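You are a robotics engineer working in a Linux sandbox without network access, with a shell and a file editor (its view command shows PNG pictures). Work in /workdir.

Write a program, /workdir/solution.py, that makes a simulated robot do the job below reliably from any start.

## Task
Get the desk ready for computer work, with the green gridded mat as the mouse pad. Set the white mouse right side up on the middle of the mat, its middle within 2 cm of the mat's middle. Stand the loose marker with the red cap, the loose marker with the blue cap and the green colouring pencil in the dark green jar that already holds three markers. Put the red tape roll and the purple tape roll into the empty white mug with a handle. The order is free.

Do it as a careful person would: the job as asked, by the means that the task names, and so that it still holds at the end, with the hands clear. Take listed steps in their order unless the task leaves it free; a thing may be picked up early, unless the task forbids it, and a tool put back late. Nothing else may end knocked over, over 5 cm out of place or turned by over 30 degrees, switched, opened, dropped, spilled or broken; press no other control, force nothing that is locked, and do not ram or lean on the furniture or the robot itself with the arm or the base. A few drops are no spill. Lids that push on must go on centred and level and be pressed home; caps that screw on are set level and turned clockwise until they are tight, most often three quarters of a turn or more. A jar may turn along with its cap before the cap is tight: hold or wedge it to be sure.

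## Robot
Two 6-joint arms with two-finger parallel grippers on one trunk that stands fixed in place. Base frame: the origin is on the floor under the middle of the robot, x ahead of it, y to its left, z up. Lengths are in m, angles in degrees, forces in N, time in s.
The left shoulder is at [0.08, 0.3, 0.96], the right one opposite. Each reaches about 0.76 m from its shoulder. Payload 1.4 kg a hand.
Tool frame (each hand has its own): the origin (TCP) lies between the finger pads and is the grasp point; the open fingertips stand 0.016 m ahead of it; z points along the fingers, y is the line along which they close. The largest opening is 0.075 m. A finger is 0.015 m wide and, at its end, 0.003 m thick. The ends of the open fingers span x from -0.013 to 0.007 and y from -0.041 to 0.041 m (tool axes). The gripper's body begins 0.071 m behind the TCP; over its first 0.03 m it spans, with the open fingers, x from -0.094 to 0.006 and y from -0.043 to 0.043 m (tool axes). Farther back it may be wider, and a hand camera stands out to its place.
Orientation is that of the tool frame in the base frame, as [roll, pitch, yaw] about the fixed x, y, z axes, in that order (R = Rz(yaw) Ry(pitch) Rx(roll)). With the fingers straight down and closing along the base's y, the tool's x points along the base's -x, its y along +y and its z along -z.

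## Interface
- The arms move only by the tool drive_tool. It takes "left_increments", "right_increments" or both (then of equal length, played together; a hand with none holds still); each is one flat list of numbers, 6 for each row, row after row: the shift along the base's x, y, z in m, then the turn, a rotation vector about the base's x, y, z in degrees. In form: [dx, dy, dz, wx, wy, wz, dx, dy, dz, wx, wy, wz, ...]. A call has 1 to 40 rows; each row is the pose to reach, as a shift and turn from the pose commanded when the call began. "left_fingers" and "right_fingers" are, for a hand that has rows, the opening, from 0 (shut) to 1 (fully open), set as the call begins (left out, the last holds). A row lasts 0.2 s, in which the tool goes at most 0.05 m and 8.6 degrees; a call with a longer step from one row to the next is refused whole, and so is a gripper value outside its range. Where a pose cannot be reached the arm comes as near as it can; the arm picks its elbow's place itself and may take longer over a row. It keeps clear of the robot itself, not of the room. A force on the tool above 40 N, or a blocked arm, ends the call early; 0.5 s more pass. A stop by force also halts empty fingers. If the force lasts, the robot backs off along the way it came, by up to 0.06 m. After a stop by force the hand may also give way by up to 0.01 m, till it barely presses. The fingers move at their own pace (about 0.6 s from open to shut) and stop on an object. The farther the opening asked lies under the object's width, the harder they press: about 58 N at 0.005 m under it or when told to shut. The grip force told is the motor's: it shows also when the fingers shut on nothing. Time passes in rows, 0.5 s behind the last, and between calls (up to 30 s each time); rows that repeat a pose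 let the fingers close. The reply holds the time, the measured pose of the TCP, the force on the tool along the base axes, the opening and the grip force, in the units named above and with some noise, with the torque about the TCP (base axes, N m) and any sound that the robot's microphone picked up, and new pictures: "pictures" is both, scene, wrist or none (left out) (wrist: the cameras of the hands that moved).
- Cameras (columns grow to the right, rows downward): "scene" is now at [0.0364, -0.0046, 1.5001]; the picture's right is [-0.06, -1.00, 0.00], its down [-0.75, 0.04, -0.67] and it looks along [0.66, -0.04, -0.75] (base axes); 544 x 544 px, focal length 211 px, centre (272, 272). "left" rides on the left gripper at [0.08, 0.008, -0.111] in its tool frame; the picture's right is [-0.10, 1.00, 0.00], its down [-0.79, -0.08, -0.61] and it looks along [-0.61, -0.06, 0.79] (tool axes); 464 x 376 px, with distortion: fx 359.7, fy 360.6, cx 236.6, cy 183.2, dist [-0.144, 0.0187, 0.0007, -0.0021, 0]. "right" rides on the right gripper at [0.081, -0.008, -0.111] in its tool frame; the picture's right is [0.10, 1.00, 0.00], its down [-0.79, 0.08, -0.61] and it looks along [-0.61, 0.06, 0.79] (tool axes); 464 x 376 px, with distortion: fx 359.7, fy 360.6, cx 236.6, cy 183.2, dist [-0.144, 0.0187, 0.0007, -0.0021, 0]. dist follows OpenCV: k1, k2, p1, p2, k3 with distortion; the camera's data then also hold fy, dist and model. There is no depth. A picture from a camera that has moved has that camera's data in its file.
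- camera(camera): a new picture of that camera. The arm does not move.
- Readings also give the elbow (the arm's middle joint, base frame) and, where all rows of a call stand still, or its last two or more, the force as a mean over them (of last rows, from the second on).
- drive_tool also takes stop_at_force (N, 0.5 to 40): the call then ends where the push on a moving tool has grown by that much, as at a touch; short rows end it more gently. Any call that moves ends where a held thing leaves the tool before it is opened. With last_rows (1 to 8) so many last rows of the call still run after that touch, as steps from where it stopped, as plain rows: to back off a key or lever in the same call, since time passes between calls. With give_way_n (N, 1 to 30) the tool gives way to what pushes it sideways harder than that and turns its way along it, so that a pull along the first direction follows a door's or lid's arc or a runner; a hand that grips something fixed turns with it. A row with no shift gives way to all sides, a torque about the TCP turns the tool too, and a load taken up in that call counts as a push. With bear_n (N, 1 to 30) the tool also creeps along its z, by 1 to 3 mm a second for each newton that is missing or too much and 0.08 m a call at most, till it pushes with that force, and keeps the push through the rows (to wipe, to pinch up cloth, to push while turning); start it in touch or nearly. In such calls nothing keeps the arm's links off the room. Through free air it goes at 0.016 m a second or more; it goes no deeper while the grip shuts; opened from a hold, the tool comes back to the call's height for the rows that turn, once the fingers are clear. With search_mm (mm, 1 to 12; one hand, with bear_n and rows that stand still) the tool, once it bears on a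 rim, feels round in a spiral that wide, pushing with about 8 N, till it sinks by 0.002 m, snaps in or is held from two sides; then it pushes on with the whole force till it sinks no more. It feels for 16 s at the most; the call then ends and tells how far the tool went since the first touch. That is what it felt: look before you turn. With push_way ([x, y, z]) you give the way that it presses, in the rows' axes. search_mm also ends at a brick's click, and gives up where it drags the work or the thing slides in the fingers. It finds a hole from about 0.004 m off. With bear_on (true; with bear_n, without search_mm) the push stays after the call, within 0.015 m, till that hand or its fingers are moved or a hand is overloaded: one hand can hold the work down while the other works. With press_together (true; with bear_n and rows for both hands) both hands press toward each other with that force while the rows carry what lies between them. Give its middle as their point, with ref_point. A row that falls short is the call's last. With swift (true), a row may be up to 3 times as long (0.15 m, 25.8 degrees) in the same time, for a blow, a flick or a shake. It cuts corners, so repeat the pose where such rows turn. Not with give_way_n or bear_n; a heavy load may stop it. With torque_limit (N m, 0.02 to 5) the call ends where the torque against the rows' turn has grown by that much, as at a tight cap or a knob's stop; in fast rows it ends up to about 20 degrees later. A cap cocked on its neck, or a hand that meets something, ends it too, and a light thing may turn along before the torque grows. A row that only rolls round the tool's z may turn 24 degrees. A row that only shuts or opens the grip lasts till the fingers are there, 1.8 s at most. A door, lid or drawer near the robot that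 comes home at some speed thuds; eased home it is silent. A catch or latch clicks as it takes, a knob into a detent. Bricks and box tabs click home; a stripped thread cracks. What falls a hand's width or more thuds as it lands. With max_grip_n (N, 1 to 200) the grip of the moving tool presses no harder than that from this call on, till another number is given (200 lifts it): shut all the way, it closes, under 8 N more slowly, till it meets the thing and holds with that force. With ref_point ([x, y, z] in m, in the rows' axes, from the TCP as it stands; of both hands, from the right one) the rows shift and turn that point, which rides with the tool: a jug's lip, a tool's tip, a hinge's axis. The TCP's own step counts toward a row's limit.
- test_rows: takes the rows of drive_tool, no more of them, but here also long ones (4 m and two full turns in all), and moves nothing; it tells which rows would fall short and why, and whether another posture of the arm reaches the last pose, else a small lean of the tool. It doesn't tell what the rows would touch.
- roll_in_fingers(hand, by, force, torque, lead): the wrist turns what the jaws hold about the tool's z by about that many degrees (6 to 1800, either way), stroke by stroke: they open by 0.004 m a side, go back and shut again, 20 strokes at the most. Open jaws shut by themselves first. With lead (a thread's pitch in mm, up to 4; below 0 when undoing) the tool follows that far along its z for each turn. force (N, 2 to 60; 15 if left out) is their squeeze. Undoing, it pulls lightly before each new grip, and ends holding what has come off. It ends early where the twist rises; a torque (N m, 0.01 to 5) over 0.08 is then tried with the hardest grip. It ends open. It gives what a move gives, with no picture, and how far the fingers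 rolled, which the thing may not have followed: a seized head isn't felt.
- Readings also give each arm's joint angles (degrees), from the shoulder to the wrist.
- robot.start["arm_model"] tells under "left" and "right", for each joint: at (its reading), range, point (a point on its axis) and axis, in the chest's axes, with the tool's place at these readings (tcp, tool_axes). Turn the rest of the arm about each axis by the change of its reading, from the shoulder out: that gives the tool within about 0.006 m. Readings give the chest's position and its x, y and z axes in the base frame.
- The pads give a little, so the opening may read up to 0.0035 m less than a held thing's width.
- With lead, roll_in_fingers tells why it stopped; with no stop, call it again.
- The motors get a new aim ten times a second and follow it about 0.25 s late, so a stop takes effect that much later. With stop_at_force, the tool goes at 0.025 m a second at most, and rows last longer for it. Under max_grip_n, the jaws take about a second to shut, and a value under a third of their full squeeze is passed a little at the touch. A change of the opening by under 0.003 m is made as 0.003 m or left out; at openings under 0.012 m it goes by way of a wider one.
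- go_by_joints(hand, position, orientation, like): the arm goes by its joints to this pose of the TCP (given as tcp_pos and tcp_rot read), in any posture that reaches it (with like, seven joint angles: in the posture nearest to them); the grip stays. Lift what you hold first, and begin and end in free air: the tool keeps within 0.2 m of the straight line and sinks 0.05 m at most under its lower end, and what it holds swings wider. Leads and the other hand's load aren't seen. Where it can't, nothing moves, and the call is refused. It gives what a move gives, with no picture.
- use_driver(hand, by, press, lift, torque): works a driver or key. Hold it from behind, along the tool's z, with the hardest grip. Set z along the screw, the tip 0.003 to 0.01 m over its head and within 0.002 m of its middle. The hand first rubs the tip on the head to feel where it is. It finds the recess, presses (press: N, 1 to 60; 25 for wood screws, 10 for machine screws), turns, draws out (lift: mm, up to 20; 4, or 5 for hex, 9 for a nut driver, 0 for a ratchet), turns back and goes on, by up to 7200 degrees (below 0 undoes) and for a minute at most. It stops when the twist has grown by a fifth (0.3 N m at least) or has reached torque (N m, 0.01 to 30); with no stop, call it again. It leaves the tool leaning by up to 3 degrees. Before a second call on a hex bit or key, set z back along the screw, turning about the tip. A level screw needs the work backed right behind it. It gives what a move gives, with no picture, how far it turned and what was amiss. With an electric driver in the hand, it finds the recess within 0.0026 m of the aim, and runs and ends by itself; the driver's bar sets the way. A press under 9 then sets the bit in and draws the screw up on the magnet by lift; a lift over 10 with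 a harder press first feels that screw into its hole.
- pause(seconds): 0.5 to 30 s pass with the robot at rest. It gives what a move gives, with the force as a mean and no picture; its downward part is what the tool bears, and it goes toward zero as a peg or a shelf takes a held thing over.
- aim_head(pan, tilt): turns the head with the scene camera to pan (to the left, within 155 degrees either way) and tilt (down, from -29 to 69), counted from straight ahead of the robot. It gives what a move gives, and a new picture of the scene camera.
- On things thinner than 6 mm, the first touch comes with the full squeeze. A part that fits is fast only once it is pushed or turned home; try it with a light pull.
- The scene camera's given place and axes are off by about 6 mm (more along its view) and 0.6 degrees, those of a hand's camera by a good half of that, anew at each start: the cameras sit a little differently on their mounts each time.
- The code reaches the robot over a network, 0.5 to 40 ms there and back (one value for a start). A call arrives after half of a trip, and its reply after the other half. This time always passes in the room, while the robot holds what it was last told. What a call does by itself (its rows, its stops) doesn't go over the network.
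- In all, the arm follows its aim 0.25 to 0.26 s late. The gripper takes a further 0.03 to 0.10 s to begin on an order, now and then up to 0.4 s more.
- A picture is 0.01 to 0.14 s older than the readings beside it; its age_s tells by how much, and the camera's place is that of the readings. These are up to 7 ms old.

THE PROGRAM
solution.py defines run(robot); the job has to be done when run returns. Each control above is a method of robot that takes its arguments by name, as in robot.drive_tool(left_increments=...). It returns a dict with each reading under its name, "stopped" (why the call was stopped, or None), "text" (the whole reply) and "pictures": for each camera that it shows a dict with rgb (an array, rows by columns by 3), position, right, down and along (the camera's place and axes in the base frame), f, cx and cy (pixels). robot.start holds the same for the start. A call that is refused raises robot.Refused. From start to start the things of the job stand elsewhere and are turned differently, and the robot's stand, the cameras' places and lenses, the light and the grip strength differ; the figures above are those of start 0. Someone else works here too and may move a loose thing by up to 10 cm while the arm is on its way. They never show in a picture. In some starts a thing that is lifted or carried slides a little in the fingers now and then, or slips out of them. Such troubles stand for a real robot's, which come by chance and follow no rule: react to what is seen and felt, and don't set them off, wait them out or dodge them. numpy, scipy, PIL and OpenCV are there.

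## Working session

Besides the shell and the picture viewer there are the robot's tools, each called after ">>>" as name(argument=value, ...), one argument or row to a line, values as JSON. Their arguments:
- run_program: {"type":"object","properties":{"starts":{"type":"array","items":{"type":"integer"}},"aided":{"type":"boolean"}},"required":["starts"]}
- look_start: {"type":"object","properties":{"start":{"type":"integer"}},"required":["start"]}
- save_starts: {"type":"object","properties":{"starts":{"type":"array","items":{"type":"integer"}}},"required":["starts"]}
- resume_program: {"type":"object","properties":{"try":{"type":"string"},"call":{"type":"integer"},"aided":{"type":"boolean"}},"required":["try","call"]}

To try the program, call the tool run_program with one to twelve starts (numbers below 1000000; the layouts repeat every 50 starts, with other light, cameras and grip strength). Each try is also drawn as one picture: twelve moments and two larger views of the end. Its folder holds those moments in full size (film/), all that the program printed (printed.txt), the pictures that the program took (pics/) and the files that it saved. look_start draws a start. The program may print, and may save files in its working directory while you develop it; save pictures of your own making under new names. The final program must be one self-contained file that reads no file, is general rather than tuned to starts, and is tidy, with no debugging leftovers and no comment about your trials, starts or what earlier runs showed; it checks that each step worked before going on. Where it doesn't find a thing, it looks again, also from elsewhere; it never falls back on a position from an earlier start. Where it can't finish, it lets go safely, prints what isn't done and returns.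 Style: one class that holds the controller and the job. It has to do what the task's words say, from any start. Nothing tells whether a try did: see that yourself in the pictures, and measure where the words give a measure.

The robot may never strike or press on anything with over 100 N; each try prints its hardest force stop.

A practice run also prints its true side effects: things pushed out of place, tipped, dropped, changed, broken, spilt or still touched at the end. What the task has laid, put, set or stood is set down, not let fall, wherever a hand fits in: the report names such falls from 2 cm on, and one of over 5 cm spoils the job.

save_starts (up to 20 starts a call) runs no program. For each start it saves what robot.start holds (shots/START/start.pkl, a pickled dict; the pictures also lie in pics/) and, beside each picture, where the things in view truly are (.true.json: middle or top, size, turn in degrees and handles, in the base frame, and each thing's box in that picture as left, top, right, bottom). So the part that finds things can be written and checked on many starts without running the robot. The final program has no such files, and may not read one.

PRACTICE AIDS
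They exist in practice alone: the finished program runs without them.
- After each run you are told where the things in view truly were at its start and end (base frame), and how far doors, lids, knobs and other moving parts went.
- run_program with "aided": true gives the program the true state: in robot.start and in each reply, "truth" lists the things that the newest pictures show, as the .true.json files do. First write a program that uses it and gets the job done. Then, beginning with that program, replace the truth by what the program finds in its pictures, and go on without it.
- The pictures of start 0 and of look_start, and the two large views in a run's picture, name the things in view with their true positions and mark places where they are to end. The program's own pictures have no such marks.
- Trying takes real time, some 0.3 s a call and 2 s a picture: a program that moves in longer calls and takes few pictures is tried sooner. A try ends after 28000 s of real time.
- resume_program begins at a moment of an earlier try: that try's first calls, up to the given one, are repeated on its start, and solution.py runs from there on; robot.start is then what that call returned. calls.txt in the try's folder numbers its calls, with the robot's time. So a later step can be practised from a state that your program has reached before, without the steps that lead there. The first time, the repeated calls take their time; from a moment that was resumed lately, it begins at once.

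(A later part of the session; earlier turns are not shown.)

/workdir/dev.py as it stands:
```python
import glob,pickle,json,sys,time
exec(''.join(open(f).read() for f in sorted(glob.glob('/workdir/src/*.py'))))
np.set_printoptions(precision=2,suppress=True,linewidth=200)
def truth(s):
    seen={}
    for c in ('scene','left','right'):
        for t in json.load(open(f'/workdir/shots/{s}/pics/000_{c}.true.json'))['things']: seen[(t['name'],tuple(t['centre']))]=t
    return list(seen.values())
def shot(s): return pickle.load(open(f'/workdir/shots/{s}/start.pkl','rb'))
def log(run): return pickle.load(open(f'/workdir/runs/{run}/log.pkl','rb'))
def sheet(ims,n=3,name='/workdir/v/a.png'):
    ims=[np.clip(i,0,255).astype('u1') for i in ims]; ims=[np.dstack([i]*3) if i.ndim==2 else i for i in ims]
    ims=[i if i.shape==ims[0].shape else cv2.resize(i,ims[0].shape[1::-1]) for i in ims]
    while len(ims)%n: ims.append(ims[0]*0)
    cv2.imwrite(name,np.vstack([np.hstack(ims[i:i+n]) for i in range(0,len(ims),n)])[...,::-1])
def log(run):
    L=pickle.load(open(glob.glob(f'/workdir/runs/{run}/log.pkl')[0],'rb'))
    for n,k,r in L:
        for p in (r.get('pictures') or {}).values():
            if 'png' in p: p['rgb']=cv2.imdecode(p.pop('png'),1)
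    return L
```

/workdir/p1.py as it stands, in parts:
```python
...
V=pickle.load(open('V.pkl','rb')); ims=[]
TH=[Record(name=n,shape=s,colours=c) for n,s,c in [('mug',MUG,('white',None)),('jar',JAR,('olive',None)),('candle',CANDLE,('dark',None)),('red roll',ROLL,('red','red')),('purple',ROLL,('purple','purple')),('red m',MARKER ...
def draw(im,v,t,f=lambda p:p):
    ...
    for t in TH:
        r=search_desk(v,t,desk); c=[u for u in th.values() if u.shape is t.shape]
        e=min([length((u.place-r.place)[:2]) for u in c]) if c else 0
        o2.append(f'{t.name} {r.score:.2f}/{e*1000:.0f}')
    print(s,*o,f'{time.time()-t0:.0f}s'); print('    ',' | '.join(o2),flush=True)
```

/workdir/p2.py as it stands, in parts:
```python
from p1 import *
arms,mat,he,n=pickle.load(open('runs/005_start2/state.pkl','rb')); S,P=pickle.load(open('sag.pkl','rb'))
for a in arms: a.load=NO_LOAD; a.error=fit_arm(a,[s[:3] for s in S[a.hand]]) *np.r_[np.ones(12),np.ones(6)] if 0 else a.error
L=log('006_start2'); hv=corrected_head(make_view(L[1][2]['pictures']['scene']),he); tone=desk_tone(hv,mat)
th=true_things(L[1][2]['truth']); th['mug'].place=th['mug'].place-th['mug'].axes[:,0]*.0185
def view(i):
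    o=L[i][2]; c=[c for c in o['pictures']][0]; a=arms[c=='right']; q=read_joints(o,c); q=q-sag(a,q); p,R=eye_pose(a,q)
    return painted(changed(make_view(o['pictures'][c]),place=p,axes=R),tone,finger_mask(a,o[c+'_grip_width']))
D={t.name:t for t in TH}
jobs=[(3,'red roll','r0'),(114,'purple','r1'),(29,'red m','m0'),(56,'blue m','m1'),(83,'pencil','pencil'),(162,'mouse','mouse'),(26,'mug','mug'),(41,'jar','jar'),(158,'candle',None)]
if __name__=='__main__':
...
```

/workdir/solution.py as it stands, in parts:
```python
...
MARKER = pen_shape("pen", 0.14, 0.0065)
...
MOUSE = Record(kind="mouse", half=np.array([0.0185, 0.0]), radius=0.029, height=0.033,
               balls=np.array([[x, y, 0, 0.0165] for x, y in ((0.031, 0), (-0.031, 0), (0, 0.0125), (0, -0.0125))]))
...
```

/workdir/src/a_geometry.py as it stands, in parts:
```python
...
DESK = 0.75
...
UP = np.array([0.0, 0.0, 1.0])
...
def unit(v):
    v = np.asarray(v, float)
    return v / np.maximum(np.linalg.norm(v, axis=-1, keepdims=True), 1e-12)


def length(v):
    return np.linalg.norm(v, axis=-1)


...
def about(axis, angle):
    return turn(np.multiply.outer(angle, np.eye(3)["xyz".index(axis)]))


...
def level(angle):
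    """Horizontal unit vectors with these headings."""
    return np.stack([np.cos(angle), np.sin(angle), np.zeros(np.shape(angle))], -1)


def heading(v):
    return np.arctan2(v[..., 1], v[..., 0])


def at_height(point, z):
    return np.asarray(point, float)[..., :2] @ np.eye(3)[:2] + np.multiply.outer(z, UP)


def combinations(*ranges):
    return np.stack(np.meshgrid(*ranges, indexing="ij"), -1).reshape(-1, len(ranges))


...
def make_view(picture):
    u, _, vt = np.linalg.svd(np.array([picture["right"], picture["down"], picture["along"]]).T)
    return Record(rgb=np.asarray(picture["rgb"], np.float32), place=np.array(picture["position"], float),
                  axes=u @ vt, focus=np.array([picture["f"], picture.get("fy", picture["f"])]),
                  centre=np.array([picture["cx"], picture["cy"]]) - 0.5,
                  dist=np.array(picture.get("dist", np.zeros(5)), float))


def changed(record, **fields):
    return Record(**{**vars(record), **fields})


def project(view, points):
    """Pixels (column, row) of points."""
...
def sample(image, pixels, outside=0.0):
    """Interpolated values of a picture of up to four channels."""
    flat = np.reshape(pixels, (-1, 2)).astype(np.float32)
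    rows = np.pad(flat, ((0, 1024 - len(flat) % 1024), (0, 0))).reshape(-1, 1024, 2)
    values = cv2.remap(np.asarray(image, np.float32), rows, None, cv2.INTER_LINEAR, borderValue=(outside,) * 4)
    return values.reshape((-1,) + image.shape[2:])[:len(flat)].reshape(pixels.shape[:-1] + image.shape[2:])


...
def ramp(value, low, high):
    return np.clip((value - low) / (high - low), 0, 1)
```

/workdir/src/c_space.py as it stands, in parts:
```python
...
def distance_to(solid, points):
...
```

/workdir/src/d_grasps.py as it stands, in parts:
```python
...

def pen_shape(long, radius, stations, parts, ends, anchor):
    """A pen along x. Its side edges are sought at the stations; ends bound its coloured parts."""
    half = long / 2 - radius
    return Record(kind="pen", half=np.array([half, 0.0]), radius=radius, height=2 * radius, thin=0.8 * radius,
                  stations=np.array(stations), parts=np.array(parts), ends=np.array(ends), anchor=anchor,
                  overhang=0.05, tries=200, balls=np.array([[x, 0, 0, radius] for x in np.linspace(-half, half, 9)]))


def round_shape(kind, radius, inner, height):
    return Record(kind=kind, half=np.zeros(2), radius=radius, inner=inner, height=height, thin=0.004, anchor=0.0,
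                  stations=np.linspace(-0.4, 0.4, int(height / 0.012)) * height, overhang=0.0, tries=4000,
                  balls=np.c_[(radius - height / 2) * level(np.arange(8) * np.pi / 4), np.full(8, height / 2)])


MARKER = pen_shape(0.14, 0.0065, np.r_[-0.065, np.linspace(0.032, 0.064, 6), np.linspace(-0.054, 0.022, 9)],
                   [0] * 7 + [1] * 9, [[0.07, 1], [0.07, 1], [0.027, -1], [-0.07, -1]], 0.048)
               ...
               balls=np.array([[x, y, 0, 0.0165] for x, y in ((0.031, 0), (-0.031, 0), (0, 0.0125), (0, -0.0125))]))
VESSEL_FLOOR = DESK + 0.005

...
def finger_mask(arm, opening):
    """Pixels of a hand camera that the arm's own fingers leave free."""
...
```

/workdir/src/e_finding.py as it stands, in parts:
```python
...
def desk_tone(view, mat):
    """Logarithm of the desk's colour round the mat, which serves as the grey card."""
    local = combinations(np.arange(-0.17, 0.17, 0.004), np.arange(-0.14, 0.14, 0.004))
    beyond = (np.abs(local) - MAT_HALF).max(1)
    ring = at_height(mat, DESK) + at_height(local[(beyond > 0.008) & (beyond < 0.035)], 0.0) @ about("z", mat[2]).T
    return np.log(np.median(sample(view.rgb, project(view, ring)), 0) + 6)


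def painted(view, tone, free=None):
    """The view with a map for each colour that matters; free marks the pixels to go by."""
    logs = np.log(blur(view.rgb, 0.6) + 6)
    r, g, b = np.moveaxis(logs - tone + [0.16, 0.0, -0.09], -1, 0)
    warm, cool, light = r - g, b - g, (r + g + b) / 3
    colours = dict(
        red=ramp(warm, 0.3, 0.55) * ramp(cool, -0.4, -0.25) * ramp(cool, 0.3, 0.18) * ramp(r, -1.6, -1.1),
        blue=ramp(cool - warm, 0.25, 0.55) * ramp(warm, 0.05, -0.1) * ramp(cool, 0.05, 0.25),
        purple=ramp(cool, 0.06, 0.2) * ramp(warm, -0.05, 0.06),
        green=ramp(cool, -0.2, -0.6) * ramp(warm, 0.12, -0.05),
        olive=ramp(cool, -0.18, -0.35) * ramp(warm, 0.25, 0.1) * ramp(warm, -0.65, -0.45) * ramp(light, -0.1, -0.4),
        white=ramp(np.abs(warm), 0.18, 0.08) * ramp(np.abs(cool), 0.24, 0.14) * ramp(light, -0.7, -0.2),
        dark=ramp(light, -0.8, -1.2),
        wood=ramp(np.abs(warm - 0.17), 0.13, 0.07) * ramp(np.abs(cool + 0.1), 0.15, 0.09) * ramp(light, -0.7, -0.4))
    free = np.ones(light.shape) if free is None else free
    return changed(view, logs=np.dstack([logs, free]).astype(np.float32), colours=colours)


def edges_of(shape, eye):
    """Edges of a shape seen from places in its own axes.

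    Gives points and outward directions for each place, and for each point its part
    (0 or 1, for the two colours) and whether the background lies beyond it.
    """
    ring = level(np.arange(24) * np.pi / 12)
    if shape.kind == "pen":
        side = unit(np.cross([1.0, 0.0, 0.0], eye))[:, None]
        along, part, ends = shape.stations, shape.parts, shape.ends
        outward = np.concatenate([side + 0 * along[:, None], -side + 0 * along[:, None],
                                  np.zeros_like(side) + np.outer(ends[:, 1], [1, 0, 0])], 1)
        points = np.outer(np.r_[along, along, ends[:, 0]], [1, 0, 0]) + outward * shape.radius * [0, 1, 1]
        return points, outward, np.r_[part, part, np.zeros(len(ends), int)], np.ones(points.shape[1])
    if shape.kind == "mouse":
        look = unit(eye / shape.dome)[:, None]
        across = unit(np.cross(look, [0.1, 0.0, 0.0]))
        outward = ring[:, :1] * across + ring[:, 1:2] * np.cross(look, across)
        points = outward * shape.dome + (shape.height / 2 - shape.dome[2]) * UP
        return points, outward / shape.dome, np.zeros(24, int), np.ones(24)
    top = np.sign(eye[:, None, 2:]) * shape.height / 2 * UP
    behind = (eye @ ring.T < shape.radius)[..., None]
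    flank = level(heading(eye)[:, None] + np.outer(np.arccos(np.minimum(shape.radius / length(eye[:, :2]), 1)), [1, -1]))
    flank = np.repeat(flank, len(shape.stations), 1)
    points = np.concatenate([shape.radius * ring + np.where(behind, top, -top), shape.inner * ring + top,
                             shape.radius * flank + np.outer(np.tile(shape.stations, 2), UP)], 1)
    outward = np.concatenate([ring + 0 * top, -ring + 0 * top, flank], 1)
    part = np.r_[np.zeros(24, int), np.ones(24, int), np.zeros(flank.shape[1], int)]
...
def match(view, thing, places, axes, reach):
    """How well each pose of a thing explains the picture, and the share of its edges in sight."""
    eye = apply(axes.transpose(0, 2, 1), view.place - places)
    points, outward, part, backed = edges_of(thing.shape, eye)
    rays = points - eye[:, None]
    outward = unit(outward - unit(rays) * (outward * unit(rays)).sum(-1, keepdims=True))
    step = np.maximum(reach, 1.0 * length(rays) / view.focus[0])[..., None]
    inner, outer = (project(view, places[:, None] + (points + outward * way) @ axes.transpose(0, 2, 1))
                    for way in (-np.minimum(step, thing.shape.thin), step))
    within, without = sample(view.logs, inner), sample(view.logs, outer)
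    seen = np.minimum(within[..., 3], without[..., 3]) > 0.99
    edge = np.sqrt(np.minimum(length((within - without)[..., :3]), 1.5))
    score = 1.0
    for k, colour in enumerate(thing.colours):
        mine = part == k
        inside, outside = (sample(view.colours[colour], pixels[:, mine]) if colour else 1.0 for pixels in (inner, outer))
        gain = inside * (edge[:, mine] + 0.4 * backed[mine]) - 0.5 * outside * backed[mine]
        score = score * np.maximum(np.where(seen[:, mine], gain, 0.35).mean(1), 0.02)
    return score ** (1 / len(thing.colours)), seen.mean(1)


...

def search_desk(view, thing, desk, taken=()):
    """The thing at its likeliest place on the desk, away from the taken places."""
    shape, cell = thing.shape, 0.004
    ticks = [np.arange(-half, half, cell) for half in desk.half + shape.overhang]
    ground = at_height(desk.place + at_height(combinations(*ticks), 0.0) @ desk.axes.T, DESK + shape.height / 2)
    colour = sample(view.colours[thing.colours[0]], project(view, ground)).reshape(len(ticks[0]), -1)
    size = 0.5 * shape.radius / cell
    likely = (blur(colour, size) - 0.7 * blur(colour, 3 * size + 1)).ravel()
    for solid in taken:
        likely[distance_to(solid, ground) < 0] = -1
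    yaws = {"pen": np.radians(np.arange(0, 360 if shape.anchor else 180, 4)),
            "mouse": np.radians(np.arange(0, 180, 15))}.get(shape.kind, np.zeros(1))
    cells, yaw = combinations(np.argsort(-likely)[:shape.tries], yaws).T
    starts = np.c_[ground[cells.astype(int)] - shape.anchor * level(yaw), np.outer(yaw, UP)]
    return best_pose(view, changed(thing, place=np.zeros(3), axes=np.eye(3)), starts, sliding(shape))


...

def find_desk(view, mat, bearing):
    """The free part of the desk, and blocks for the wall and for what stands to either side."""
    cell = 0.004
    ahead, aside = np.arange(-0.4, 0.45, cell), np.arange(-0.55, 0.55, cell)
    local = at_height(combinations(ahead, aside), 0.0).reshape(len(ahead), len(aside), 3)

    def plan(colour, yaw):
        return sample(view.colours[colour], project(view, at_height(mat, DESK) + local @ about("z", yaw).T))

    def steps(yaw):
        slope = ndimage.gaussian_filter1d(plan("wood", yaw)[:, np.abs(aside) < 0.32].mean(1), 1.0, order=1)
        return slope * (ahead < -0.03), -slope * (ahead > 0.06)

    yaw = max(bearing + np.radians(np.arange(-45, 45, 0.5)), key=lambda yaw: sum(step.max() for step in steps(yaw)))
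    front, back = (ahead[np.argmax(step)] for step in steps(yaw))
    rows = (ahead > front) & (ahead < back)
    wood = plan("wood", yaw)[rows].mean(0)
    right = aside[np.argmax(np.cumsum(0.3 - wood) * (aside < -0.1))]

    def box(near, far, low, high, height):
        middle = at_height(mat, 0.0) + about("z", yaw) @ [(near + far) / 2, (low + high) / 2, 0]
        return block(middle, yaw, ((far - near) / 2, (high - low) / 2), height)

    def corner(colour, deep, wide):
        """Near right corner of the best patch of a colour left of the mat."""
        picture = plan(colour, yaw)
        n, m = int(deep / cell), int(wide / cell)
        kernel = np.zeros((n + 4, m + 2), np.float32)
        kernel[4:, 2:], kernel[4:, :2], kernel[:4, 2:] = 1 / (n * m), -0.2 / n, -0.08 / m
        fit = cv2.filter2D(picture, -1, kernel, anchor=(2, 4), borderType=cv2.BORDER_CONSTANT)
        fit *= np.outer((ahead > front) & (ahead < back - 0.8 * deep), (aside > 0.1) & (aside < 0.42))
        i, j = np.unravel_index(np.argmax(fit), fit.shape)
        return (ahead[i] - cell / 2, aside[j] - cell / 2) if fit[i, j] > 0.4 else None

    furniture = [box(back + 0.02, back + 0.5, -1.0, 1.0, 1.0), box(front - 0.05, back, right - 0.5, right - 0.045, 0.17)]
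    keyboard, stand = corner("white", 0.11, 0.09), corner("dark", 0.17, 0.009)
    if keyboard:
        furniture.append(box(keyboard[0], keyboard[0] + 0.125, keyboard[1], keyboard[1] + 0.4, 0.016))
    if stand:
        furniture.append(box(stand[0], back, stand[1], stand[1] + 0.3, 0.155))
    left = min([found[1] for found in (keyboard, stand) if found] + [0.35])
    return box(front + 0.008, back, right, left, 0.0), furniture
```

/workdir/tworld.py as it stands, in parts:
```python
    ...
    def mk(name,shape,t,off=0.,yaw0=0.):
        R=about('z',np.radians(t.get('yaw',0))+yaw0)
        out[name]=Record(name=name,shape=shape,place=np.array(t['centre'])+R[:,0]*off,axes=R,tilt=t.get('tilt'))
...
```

View /workdir/v/a.png

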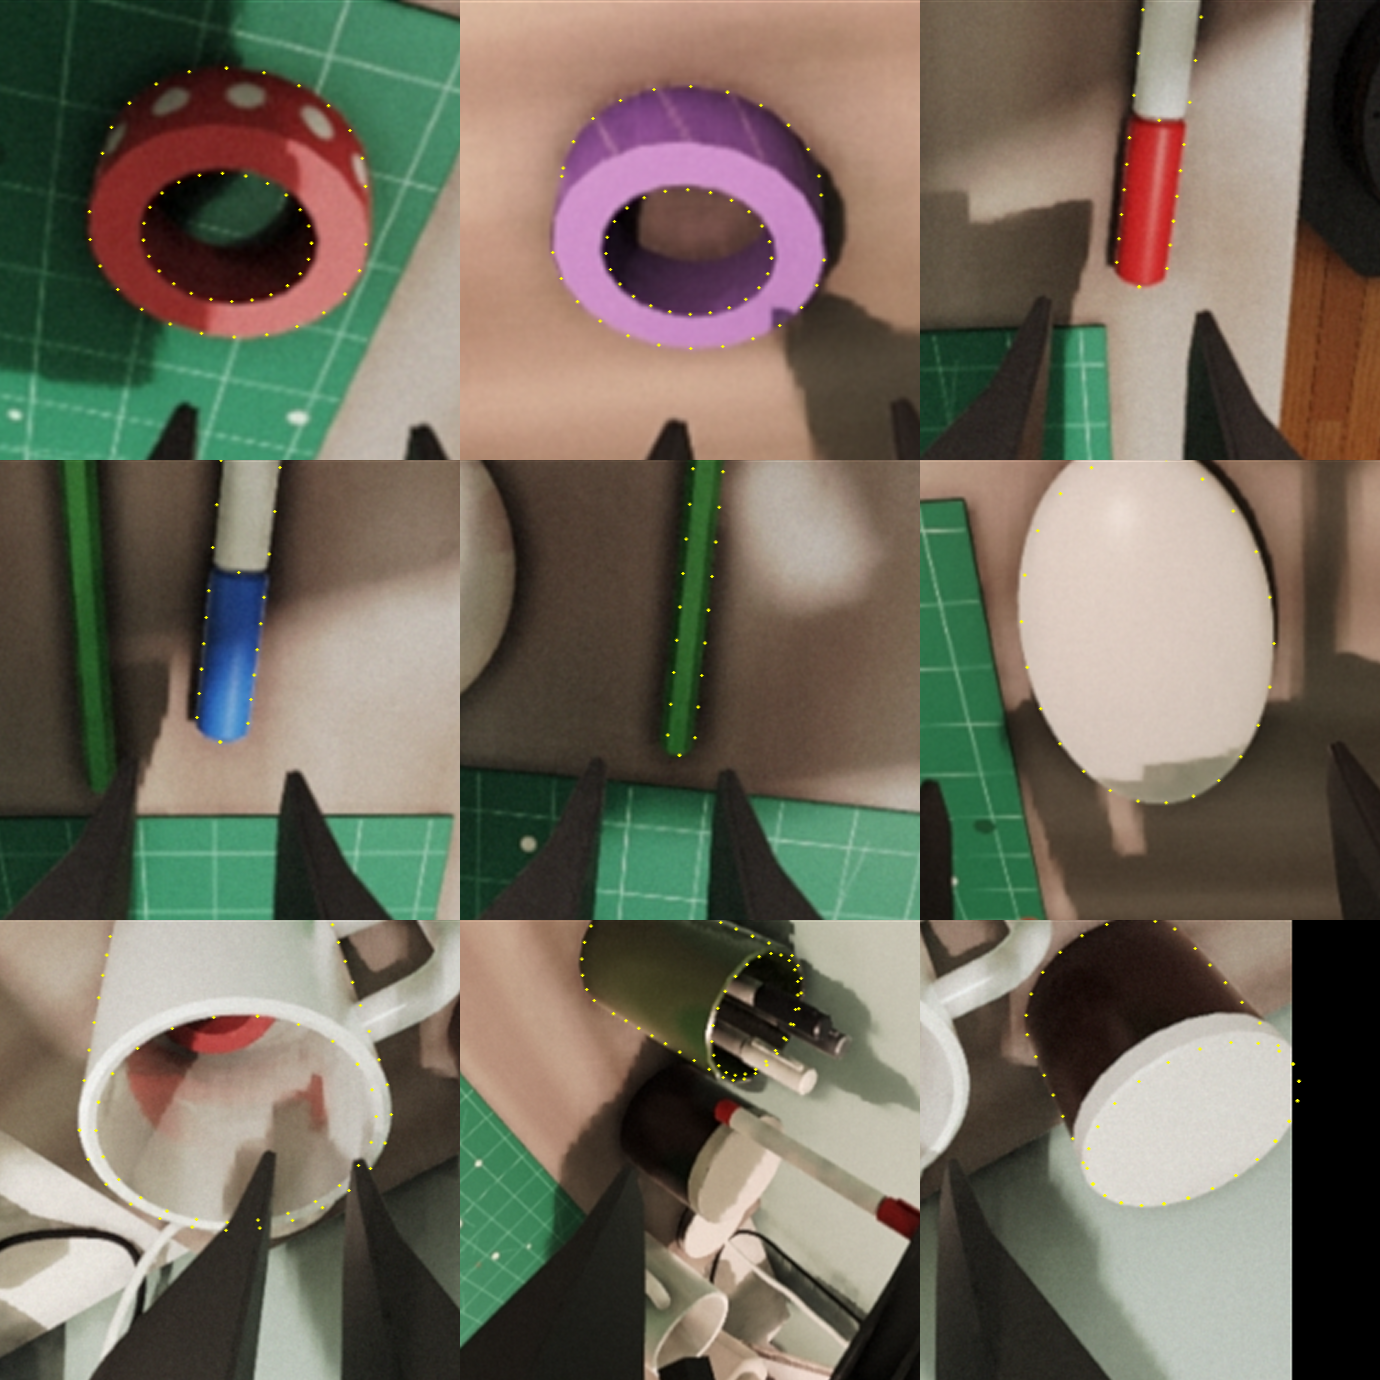

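```bash
cd /workdir && cat > p3.py <<'E'
from p2 import *
L5=log('005_start2'); VS=[]
for a in arms:
    for q,p,R,run,i in S[a.hand]:
        if run=='006' and i>60 and i not in(98,162,83): continue
        if i in(43,48,51,53): continue
        o=(L5 if run=='005' else L)[i][2]; w=o.get(a.hand+'_grip_width',.075)
        VS.append((run,i,painted(changed(make_view(o['pictures'][a.hand]),place=p+[.48-mat[0],.04-mat[1],0],axes=R),tone,finger_mask(a,w))))
from scipy.optimize import minimize
def fit(n,u,mk,x0,sc,ok=lambda run,i:run=='005'):
    t=changed(D[n],place=u.place,axes=u.axes); t.shape=mk(x0)
    vs=[v for run,i,v in VS if ok(run,i) and match(v,t,t.place[None],t.axes[None],.001)[1][0]>.5]
    def f(x,reach):
        sh=mk(x0+x[3:]*sc); p=at_height(t.place+np.r_[x[:2]*.001,0],t.place[2]-t.shape.height/2+sh.height/2); tt=changed(t,shape=sh)
        return -np.mean([match(v,tt,p[None],(about('z',x[2]*.01)@t.axes)[None],reach)[0][0] for v in vs])
    x=np.zeros(3+len(x0))
    for reach in(.002,.001,.0003): x=minimize(f,x,args=(reach,),method='Powell',bounds=[(a-3,a+3) for a in x],options=dict(xtol=.05,ftol=1e-3)).x
    print(n,len(vs),'shift',x[:3].round(1),'dims',((x0+x[3:]*sc)*1000).round(1),round(-f(x,.0003),2))
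rs=lambda k:(lambda d:round_shape(k,d[0],d[1],d[2]))
fit('red roll',th['r0'],rs('roll'),np.array([.023,.0148,.015]),.0005)
fit('purple',th['r1'],rs('roll'),np.array([.023,.0148,.015]),.0005)
fit('mug',th['mug'],rs('mug'),np.array([.04,.036,.095]),.001)
fit('jar',th['jar'],rs('jar'),np.array([.036,.033,.1]),.001,lambda r,i:True)
fit('mouse',th['mouse'],lambda d:changed(MOUSE,dome=d),np.array([.0475,.029,.02]),.001,lambda r,i:True)
def ms(d): return pen_shape(.14,d[0],MARKER.stations,MARKER.parts,[[d[1],1],[d[1],1],[d[2],-1],[-d[3],-1]],.048)
for n,k in(('red m','m0'),('blue m','m1')): fit(n,th[k],ms,np.array([.0065,.07,.027,.07]),.0007)
fit('pencil',th['pencil'],lambda d:pen_shape(.158,d[0],np.linspace(-.06,.06,18),[0]*18,[[d[1],1],[-d[2],-1]]*2,0),np.array([.0035,.078,.068]),.001)
E
python3 p3.py
```

```text
red roll 11 shift [-1.2 -1.5 -0.7] dims [22.7 14.3 14.6] 0.7
purple 11 shift [1.1 1.2 1.2] dims [22.9 14.1 15.1] 0.78
mug 2 shift [ 3.5 -7.7  2.8] dims [38.9 38.9 96.4] 0.44
jar 6 shift [ 2.  -0.1  3.5] dims [ 33.6  33.1 101.6] 0.68
mouse 3 shift [-0.8  0.8  0.1] dims [50.6 29.6 15.7] 0.92
red m 2 shift [-2.2 -0.6 -0.8] dims [ 5.9 73.  22.  64. ] 0.83
blue m 3 shift [-0.7 -0.5  0.1] dims [ 5.9 69.6 24.5 64.6] 0.75
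pencil 3 shift [-0.4  0.9  0.4] dims [ 3.6 77.7 70.9] 0.66
```

```bash
cd /workdir && python3 - <<'E'
s=open('src/d_grasps.py').read()
a=s.index('def pen_shape'); b=s.index('def round_shape')
s=s[:a]+'''def pen_shape(long, radius, anchor, sides, ends):
    """A pen along x. Its edges are sought at sides (x, y, part) and ends (x, way, part)."""
    half = long / 2 - radius
    return Record(kind="pen", half=np.array([half, 0.0]), radius=radius, height=2 * radius, thin=0.8 * radius,
                  sides=np.array(sides), ends=np.array(ends), anchor=anchor, overhang=0.05, tries=200,
                  balls=np.array([[x, 0, 0, radius] for x in np.linspace(-half, half, 9)]))


'''+s[b:]
a=s.index('MARKER = '); b=s.index('VESSEL_FLOOR')
s=s[:a]+'''MARKER = pen_shape(0.14, 0.0062, 0.048,
                   [[x, y, 0] for x in np.r_[-0.064, np.linspace(0.03, 0.064, 6)] for y in (0.0063, -0.0063)]
                   + [[x, y, 1] for x in np.linspace(-0.054, 0.02, 9) for y in (0.0056, -0.0056)],
                   [[0.07, 1, 0], [0.07, 1, 0], [0.025, -1, 0], [-0.069, -1, 0]])
PENCIL = pen_shape(0.158, 0.0035, 0.0, [[x, y, y > 0] for x in np.linspace(-0.07, 0.07, 18) for y in (0.0035, -0.0035)],
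                   [[0.075 * way, way, part] for way in (1, -1) for part in (0, 1)])
ROLL = round_shape("roll", 0.023, 0.0145, 0.015)
MUG = round_shape("mug", 0.04, 0.036, 0.095)
JAR = round_shape("jar", 0.0345, 0.0325, 0.1)
CANDLE = round_shape("candle", 0.04, 0.04, 0.087)
MOUSE = Record(kind="mouse", half=np.array([0.0185, 0.0]), radius=0.029, height=0.033, thin=0.01, anchor=0.0,
               dome=np.array([0.049, 0.0295, 0.0165]), overhang=0.0, tries=1500,
               balls=np.array([[x, y, 0, 0.0165] for x, y in ((0.031, 0), (-0.031, 0), (0, 0.0125), (0, -0.0125))]))
'''+s[b:]
open('src/d_grasps.py','w').write(s)
s=open('src/e_finding.py').read()
a=s.index('        side = unit(np.cross([1.0'); b=s.index('    if shape.kind == "mouse"')
s=s[:a]+'''        side = unit(np.cross([1.0, 0.0, 0.0], eye))[:, None]
        x, way, part = np.r_[shape.sides, shape.ends].T
        end = (np.arange(len(x)) >= len(shape.sides))[:, None]
        outward = np.where(end, np.outer(way, [1, 0, 0]), side * way[:, None])
        return np.outer(x, [1, 0, 0]) + outward * ~end, outward, part, np.ones(len(x))
'''+s[b:]
s=s.replace("        points = outward * shape.dome + (shape.height / 2 - shape.dome[2]) * UP\n        return points, outward / shape.dome,","        return outward * shape.dome, outward / shape.dome,")
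s=s.replace('''    step = np.maximum(reach, 1.0 * length(rays) / view.focus[0])[..., None]
''','''    pixel = length(rays)[..., None] / view.focus[0]
''').replace("for way in (-np.minimum(step, thing.shape.thin), step))","for way in (-np.minimum(np.maximum(reach, pixel), thing.shape.thin), np.maximum(reach, 1.5 * pixel)))")
s=s.replace('''    wood = plan("wood", yaw)[rows].mean(0)
    right = aside[np.argmax(np.cumsum(0.3 - wood) * (aside < -0.1))]
''','''    logs = sample(view.logs, project(view, at_height(mat, DESK) + local[rows] @ about("z", yaw).T))[..., :3]
    seam = length(np.median(ndimage.gaussian_filter1d(logs, 1.0, axis=1, order=1), 0)) * (aside < -0.15)
    right = aside[np.flatnonzero((seam >= min(0.025, seam.max())) & (seam == ndimage.maximum_filter1d(seam, 5)))[-1]]
''')
s=s.replace('corner("dark", 0.17, 0.009)','corner("dark", 0.17, 0.009)')
open('src/e_finding.py','w').write(s)
E
sed -i "s/('green',)/('green','green')/" p1.py; sed -i "s/    print(s,\*o,f'{time.time()-t0:.0f}s'); print('    ',' | '.join(o2),flush=True)/    print(s,o[0][:24],'|',*[x for x in o2 if x[:3] in ('pen','blu','jar','mug')],flush=True)/" p1.py; python3 p1.py
```

```text
0 yaw -0.4 desk [ -95. -57 | mug 0.71/4 jar 0.85/6 blue m 0.89/1 pencil 0.44/379
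1 yaw 0.0 desk [-100. -616 | mug 0.64/5 jar 0.97/3 blue m 1.01/2 pencil 0.75/13
2 yaw 0.3 desk [ -98. -594 | mug 0.68/6 jar 0.96/7 blue m 0.80/6 pencil 0.60/353
3 yaw -0.4 desk [ -92. -61 | mug 0.72/4 jar 0.80/4 blue m 1.01/2 pencil 0.75/13
4 yaw -1.0 desk [ -95. -54 | mug 0.79/4 jar 0.82/3 blue m 1.21/2 pencil 0.83/10
5 yaw -0.4 desk [ -95. -57 | mug 0.73/4 jar 0.85/4 blue m 0.84/2 pencil 0.51/19
6 yaw -1.4 desk [ -90. -56 | mug 0.67/1 jar 0.88/5 blue m 1.06/3 pencil 0.77/13
7 yaw -0.3 desk [ -91. -60 | mug 0.77/6 jar 0.85/2 blue m 1.18/9 pencil 1.00/5
8 yaw -0.6 desk [ -98. -57 | mug 0.67/3 jar 1.01/5 blue m 0.98/4 pencil 0.57/9
9 yaw 45.8 desk [-101. -61 | mug 0.71/4 jar 0.82/3 blue m 0.99/4 pencil 0.54/10
10 yaw -0.2 desk [ -96. -59 | mug 0.63/3 jar 0.87/7 blue m 1.00/2 pencil 0.61/13
11 yaw -0.7 desk [ -97. -61 | mug 0.63/5 jar 0.90/7 blue m 0.87/3 pencil 0.51/328
12 yaw 0.6 desk [-100. -574 | mug 0.67/8 jar 0.84/5 blue m 0.78/7 pencil 0.41/12
13 yaw -0.2 desk [ -96. -59 | mug 0.65/4 jar 0.87/5 blue m 0.98/1 pencil 0.67/16
14 yaw -0.7 desk [ -93. -61 | mug 0.67/3 jar 0.94/3 blue m 0.87/2 pencil 0.64/344
15 yaw -0.1 desk [ -97. -61 | mug 0.68/4 jar 0.89/4 blue m 0.92/3 pencil 0.69/2
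16 yaw -0.2 desk [ -92. -45 | mug 0.49/378 jar 0.89/3 blue m 0.59/29 pencil 0.77/10
17 yaw 0.3 desk [-103. -598 | mug 0.64/8 jar 0.79/7 blue m 0.87/6 pencil 0.32/4
18 yaw -0.1 desk [ -97. -47 | mug 0.58/466 jar 0.87/2 blue m 1.19/2 pencil 0.83/3
19 yaw -0.2 desk [ -96. -61 | mug 0.81/6 jar 0.80/3 blue m 1.19/3 pencil 0.73/4
20 yaw -0.4 desk [ -95. -57 | mug 0.72/4 jar 0.78/4 blue m 0.91/1 pencil 0.65/3
21 yaw -0.7 desk [ -93. -61 | mug 0.76/2 jar 0.87/6 blue m 1.02/1 pencil 0.52/12
22 yaw -0.2 desk [ -96. -61 | mug 0.77/5 jar 0.95/2 blue m 1.27/4 pencil 0.94/7
23 yaw -0.2 desk [ -96. -61 | mug 0.75/5 jar 0.91/2 blue m 1.13/3 pencil 0.88/5
24 yaw -0.2 desk [ -92. -61 | mug 0.70/4 jar 0.93/5 blue m 1.00/2 pencil 0.94/11
25 yaw 0.1 desk [-100. -440 | mug 0.52/403 jar 0.84/7 blue m 1.03/3 pencil 0.43/26
26 yaw -0.1 desk [ -97. -55 | mug 0.73/5 jar 0.88/4 blue m 1.17/3 pencil 0.76/13
27 yaw 0.3 desk [ -98. -466 | mug 0.54/391 jar 0.85/4 blue m 1.01/4 pencil 0.62/11
28 yaw -0.7 desk [ -93. -54 | mug 0.75/3 jar 0.91/4 blue m 1.21/0 pencil 0.93/11
29 yaw -0.9 desk [ -92. -61 | mug 0.67/3 jar 0.84/4 blue m 0.81/0 pencil 0.43/17
30 yaw -1.7 desk [ -92. -54 | mug 0.71/4 jar 0.97/8 blue m 1.01/4 pencil 0.59/297
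31 yaw -0.2 desk [ -98. -61 | mug 0.72/4 jar 0.89/8 blue m 0.89/2 pencil 0.54/329
32 yaw -0.2 desk [ -96. -61 | mug 0.60/4 jar 0.79/9 blue m 0.53/9 pencil 0.25/394
33 yaw -0.2 desk [-100. -61 | mug 0.55/6 jar 0.88/6 blue m 0.57/1 pencil 0.51/342
34 yaw -0.6 desk [ -98. -54 | mug 0.70/8 jar 0.97/7 blue m 0.92/4 pencil 0.49/355
35 yaw -0.7 desk [ -97. -61 | mug 0.71/3 jar 0.93/5 blue m 1.02/2 pencil 0.83/11
```

```bash
cd /workdir && cat > p4.py <<'E'
from p1 import *
ims=[]
for s in (2,32,34,16):
    T=truth(s); mt=[t for t in T if t['name']=='craft mat'][0]; mat=np.r_[mt['centre'][:2],np.radians(mt['yaw'])]
    v=painted(V[s],desk_tone(V[s],mat)); desk,F=find_desk(v,mat,heading(mat)); r=search_desk(v,TH[7],desk)
    xs=np.arange(.85,.27,-.0018); ys=np.arange(.42,-.40,-.0018); g=project(v,at_height(combinations(xs,ys),DESK).reshape(len(xs),len(ys),3))
    im=sample(v.rgb,g).astype('u1')
    for sg in(-1,1): p=r.place+sg*.075*r.axes[:,0]; cv2.circle(im,(int((.42-p[1])/.0018),int((.85-p[0])/.0018)),4,(255,255,0),1)
    ims+=[im,sample(v.colours['green'],g)*255,np.dstack([sample(v.colours[k],g)*255 for k in('wood','white','dark')])]
sheet(ims,3)
E
python3 p4.py
```

```text
(no output)
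```

View /workdir/v/a.png

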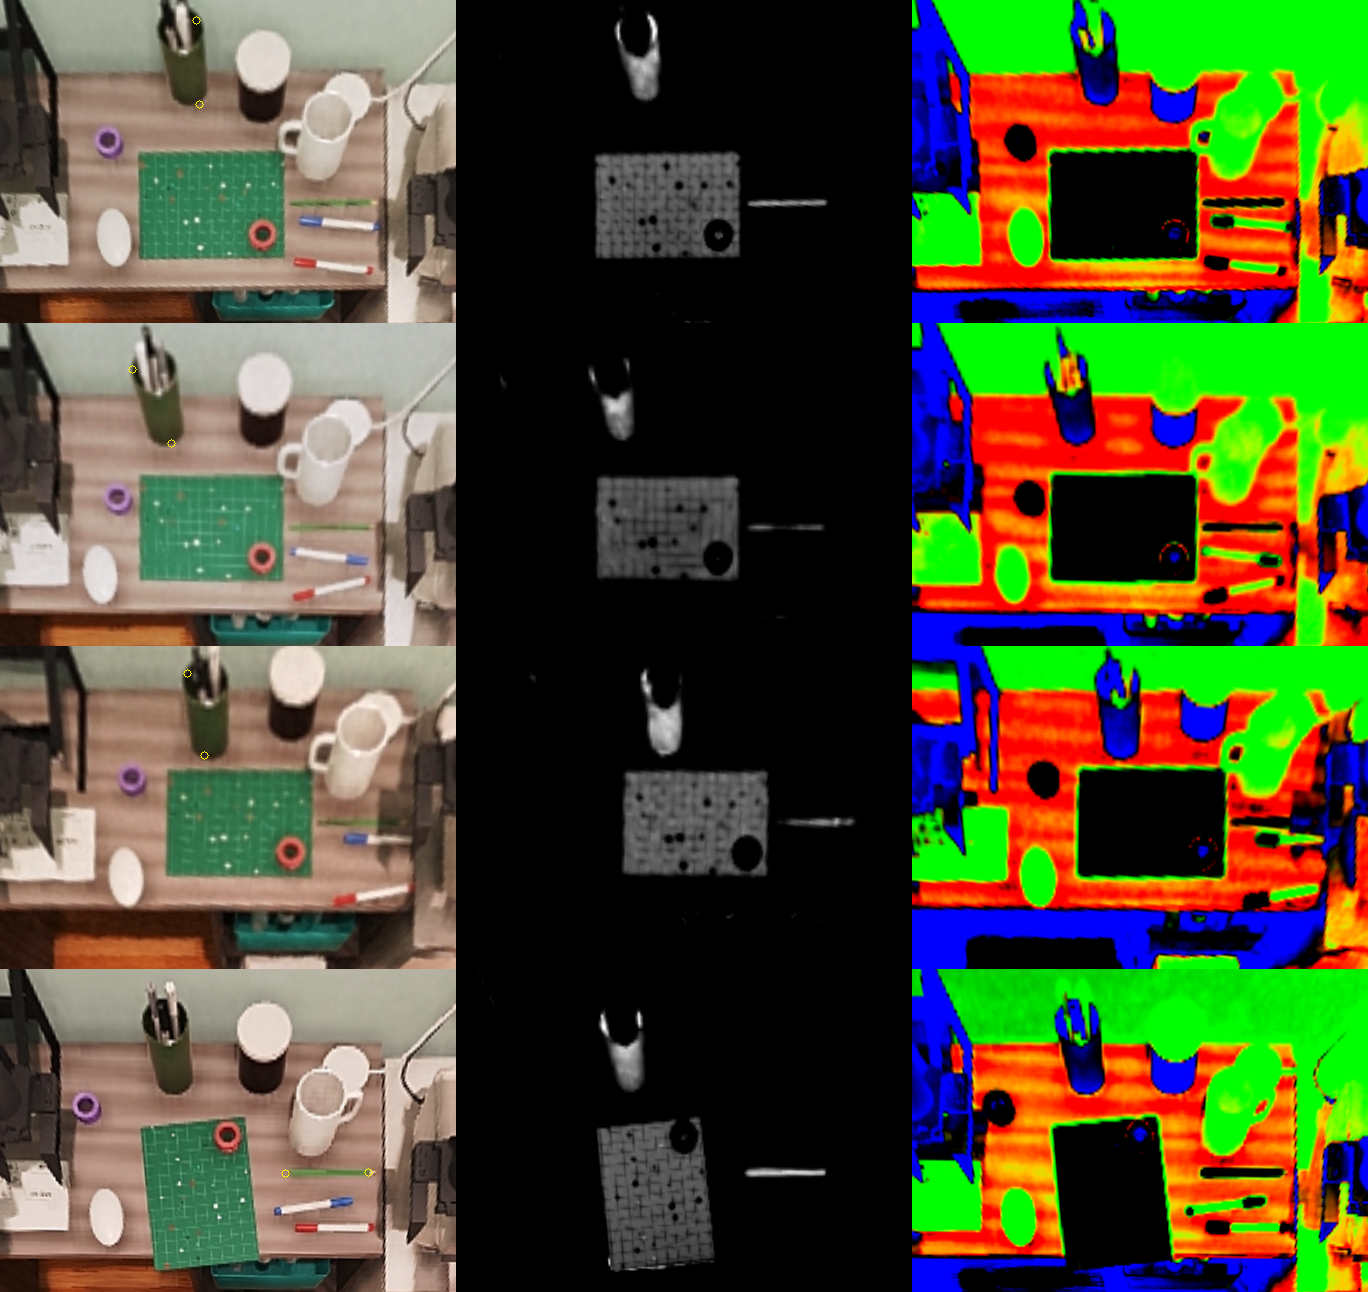

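```bash
cd /workdir && python3 - <<'E'
s=open('src/e_finding.py').read()
s=s.replace("green=ramp(cool, -0.2, -0.6) * ramp(warm, 0.12, -0.05),","green=ramp(cool - 0.24 * warm, -0.18, -0.42) * ramp(warm, 0.15, 0.0),")
a=s.index('    logs = sample(view.logs, project(view, at_height(mat, DESK) + local[rows]'); b=s.index('    def box(')
s=s[:a]+'''    logs = sample(view.logs, project(view, at_height(mat, DESK) + local[rows] @ about("z", yaw).T))[..., :3]
    seam = np.percentile(length(ndimage.gaussian_filter1d(logs, 0.8, axis=1, order=1)), 30, axis=0)
    wood = np.where(aside < -0.15, np.percentile(plan("wood", yaw)[rows], 80, axis=0), 1)
    unbroken = np.roll(np.minimum.accumulate(wood[::-1])[::-1], -3)
    right = aside[np.argmax(ndimage.uniform_filter1d(seam, 3) * unbroken * ramp(aside, -0.55, -0.15) ** 0.5 * (aside < -0.15))]

'''+s[b:]
s=s.replace('''def edges_of(''','''def covered(view, points, grow=2):
    """Pixels within the outline of these points."""
    mask = np.zeros(view.rgb.shape[:2], np.uint8)
    cv2.fillConvexPoly(mask, cv2.convexHull(np.clip(project(view, points), -2000, 2000).round().astype(np.int32)), 1)
    return cv2.dilate(mask, np.ones((2 * grow + 1, 2 * grow + 1))) > 0


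def can(thing, low, high, radius=None):
    """Points on two level circles round a thing, at these heights above the desk."""
    ring = (radius or thing.shape.radius) * level(np.arange(24) * np.pi / 12)
    return np.concatenate([at_height(thing.place, DESK + height) + ring for height in (low, high)])


def without(view, mask):
    """The painted view with some pixels left out."""
    return changed(view, logs=view.logs * np.dstack([np.ones(mask.shape)] * 3 + [~mask]).astype(np.float32),
                   colours={name: colour * ~mask for name, colour in view.colours.items()})


def edges_of(''')
s=s.replace('''    within, without = sample(view.logs, inner), sample(view.logs, outer)
    seen = np.minimum(within[..., 3], without[..., 3]) > 0.99
    edge = np.sqrt(np.minimum(length((within - without)[..., :3]), 1.5))
''','''    within, beyond = sample(view.logs, inner), sample(view.logs, outer)
    seen = np.minimum(within[..., 3], beyond[..., 3]) > 0.99
    edge = np.sqrt(np.minimum(length((within - beyond)[..., :3]), 1.5))
''')
s=s.replace("np.where(seen[:, mine], gain, 0.35)","np.where(seen[:, mine], gain, 0.2)")
s=s.replace("def search_desk(view, thing, desk, taken=()):\n    \"\"\"The thing at its likeliest place on the desk, away from the taken places.\"\"\"","def search_desk(view, thing, desk):\n    \"\"\"The thing at its likeliest place on the desk.\"\"\"")
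s=s.replace('''    for solid in taken:
        likely[distance_to(solid, ground) < 0] = -1
''','')
s=s.replace('''def find_desk(''','''def handle_yaw(view, mug):
    """Heading of the mug's handle."""
    yaws = np.radians(np.arange(0, 360, 5))
    out, up = np.array([[0.052, 0.062, 0.071, 0.072, 0.071, 0.062, 0.052], [0.026, 0.028, 0.04, 0.052, 0.064, 0.076, 0.078]])
    points = at_height(mug.place, DESK) + level(yaws)[:, None] * out[:, None] + np.outer(up, UP)
    white = np.where(covered(view, can(mug, 0.0, MUG.height), 0), 0.6, view.colours["white"])
    return yaws[np.argmax(ndimage.gaussian_filter1d(sample(white, project(view, points)).mean(1), 1.0, mode="wrap"))]


def find_desk(''')
open('src/e_finding.py','w').write(s)
E
sed -i "s/        r=search_desk(v,t,desk); c=/        r=search_desk(v,t,desk)\n        if t.shape in(MUG,JAR,CANDLE): hy=handle_yaw(v,r) if t.shape is MUG else hy; v=without(v,covered(v,can(r,0,t.shape.height+.03*(t.shape is JAR)),1))\n        c=/; s/print(s,o\[0\]\[:24\],/print(s,o[0][:27],round(np.degrees(hy-heading(th['mug'].axes[:,0])+np.pi)%360-180),/" p1.py; python3 p1.py
```

```text
0 yaw -0.4 desk [ -95. -606.] 5 | mug 0.71/4 jar 0.85/6 blue m 0.89/1 pencil 0.53/18
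1 yaw 0.0 desk [-100. -612.][ 5 | mug 0.64/5 jar 0.97/3 blue m 1.01/2 pencil 1.00/13
2 yaw 0.3 desk [ -98. -618.][ 5 | mug 0.68/6 jar 0.96/7 blue m 0.80/6 pencil 0.87/3
3 yaw -0.4 desk [ -92. -610.] 5 | mug 0.72/4 jar 0.80/4 blue m 1.01/2 pencil 0.98/13
4 yaw -1.0 desk [ -95. -603.] 5 | mug 0.79/4 jar 0.82/3 blue m 1.21/2 pencil 1.02/8
5 yaw -0.4 desk [ -95. -606.] 5 | mug 0.73/4 jar 0.85/4 blue m 0.84/2 pencil 0.86/14
6 yaw -1.4 desk [ -90. -605.] 5 | mug 0.67/1 jar 0.88/5 blue m 1.06/3 pencil 0.96/12
7 yaw -0.3 desk [ -91. -610.] 5 | mug 0.77/6 jar 0.85/2 blue m 1.18/9 pencil 1.13/4
8 yaw -0.6 desk [ -98. -612.] 0 | mug 0.67/3 jar 1.01/5 blue m 0.98/4 pencil 0.83/9
9 yaw 45.8 desk [-101. -615.] 0 | mug 0.71/4 jar 0.82/3 blue m 0.99/4 pencil 0.82/10
10 yaw -0.2 desk [ -96. -614.] -4 | mug 0.63/3 jar 0.87/7 blue m 1.00/2 pencil 0.95/11
11 yaw -0.7 desk [ -97. -617.] 5 | mug 0.63/5 jar 0.90/7 blue m 0.87/3 pencil 0.83/12
12 yaw 0.6 desk [-100. -610.][ 5 | mug 0.67/8 jar 0.84/5 blue m 0.79/7 pencil 0.73/12
13 yaw -0.2 desk [ -96. -614.] 5 | mug 0.65/4 jar 0.87/5 blue m 0.98/1 pencil 0.95/15
14 yaw -0.7 desk [ -93. -613.] 5 | mug 0.67/3 jar 0.94/3 blue m 0.87/2 pencil 0.69/3
15 yaw -0.1 desk [ -97. -612.] 5 | mug 0.68/4 jar 0.89/4 blue m 0.92/3 pencil 0.92/2
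16 yaw -0.2 desk [ -92. -609.] 2 | mug 0.79/4 jar 0.89/3 blue m 1.09/2 pencil 1.01/10
17 yaw 0.3 desk [-103. -598.][ 5 | mug 0.64/8 jar 0.79/7 blue m 0.87/6 pencil 0.71/10
18 yaw -0.1 desk [ -97. -590.] 5 | mug 0.77/5 jar 0.87/2 blue m 1.19/2 pencil 1.06/11
19 yaw -0.2 desk [ -96. -614.] 5 | mug 0.81/6 jar 0.80/3 blue m 1.19/3 pencil 0.99/5
20 yaw -0.4 desk [ -95. -610.] 5 | mug 0.72/5 jar 0.78/4 blue m 0.91/1 pencil 0.91/11
21 yaw -0.7 desk [ -93. -613.] 5 | mug 0.76/2 jar 0.87/6 blue m 1.02/1 pencil 0.84/4
22 yaw -0.2 desk [ -96. -614.] 0 | mug 0.77/5 jar 0.95/2 blue m 1.27/4 pencil 1.08/5
23 yaw -0.2 desk [ -96. -614.] 5 | mug 0.75/5 jar 0.91/2 blue m 1.13/3 pencil 1.08/7
24 yaw -0.2 desk [ -92. -614.] 0 | mug 0.70/4 jar 0.93/5 blue m 1.00/2 pencil 1.11/11
25 yaw 0.1 desk [-100. -612.][ 35 | mug 0.75/39 jar 0.84/7 blue m 1.03/3 pencil 0.81/8
26 yaw -0.1 desk [ -97. -606.] -2 | mug 0.73/5 jar 0.88/4 blue m 1.17/3 pencil 1.03/10
27 yaw 0.3 desk [ -98. -614.][ 5 | mug 0.78/7 jar 0.85/4 blue m 1.01/4 pencil 0.94/4
28 yaw -0.7 desk [ -93. -609.] 0 | mug 0.75/3 jar 0.91/4 blue m 1.21/0 pencil 1.05/7
29 yaw -0.9 desk [ -92. -613.] 5 | mug 0.67/3 jar 0.84/4 blue m 0.81/0 pencil 0.72/15
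30 yaw -1.7 desk [ -92. -601.] 0 | mug 0.71/4 jar 0.97/8 blue m 1.01/4 pencil 0.85/11
31 yaw -0.2 desk [ -98. -616.] 5 | mug 0.72/4 jar 0.89/8 blue m 0.89/2 pencil 0.86/12
32 yaw -0.2 desk [ -96. -614.] 5 | mug 0.60/4 jar 0.79/9 blue m 0.53/9 pencil 0.51/14
33 yaw -0.2 desk [-100. -618.] 5 | mug 0.55/6 jar 0.88/6 blue m 0.57/1 pencil 0.60/10
34 yaw -0.6 desk [ -98. -610.] 5 | mug 0.70/8 jar 0.97/7 blue m 0.92/4 pencil 0.61/7
35 yaw -0.7 desk [ -97. -613.] 5 | mug 0.71/3 jar 0.93/5 blue m 1.02/2 pencil 1.01/2
```

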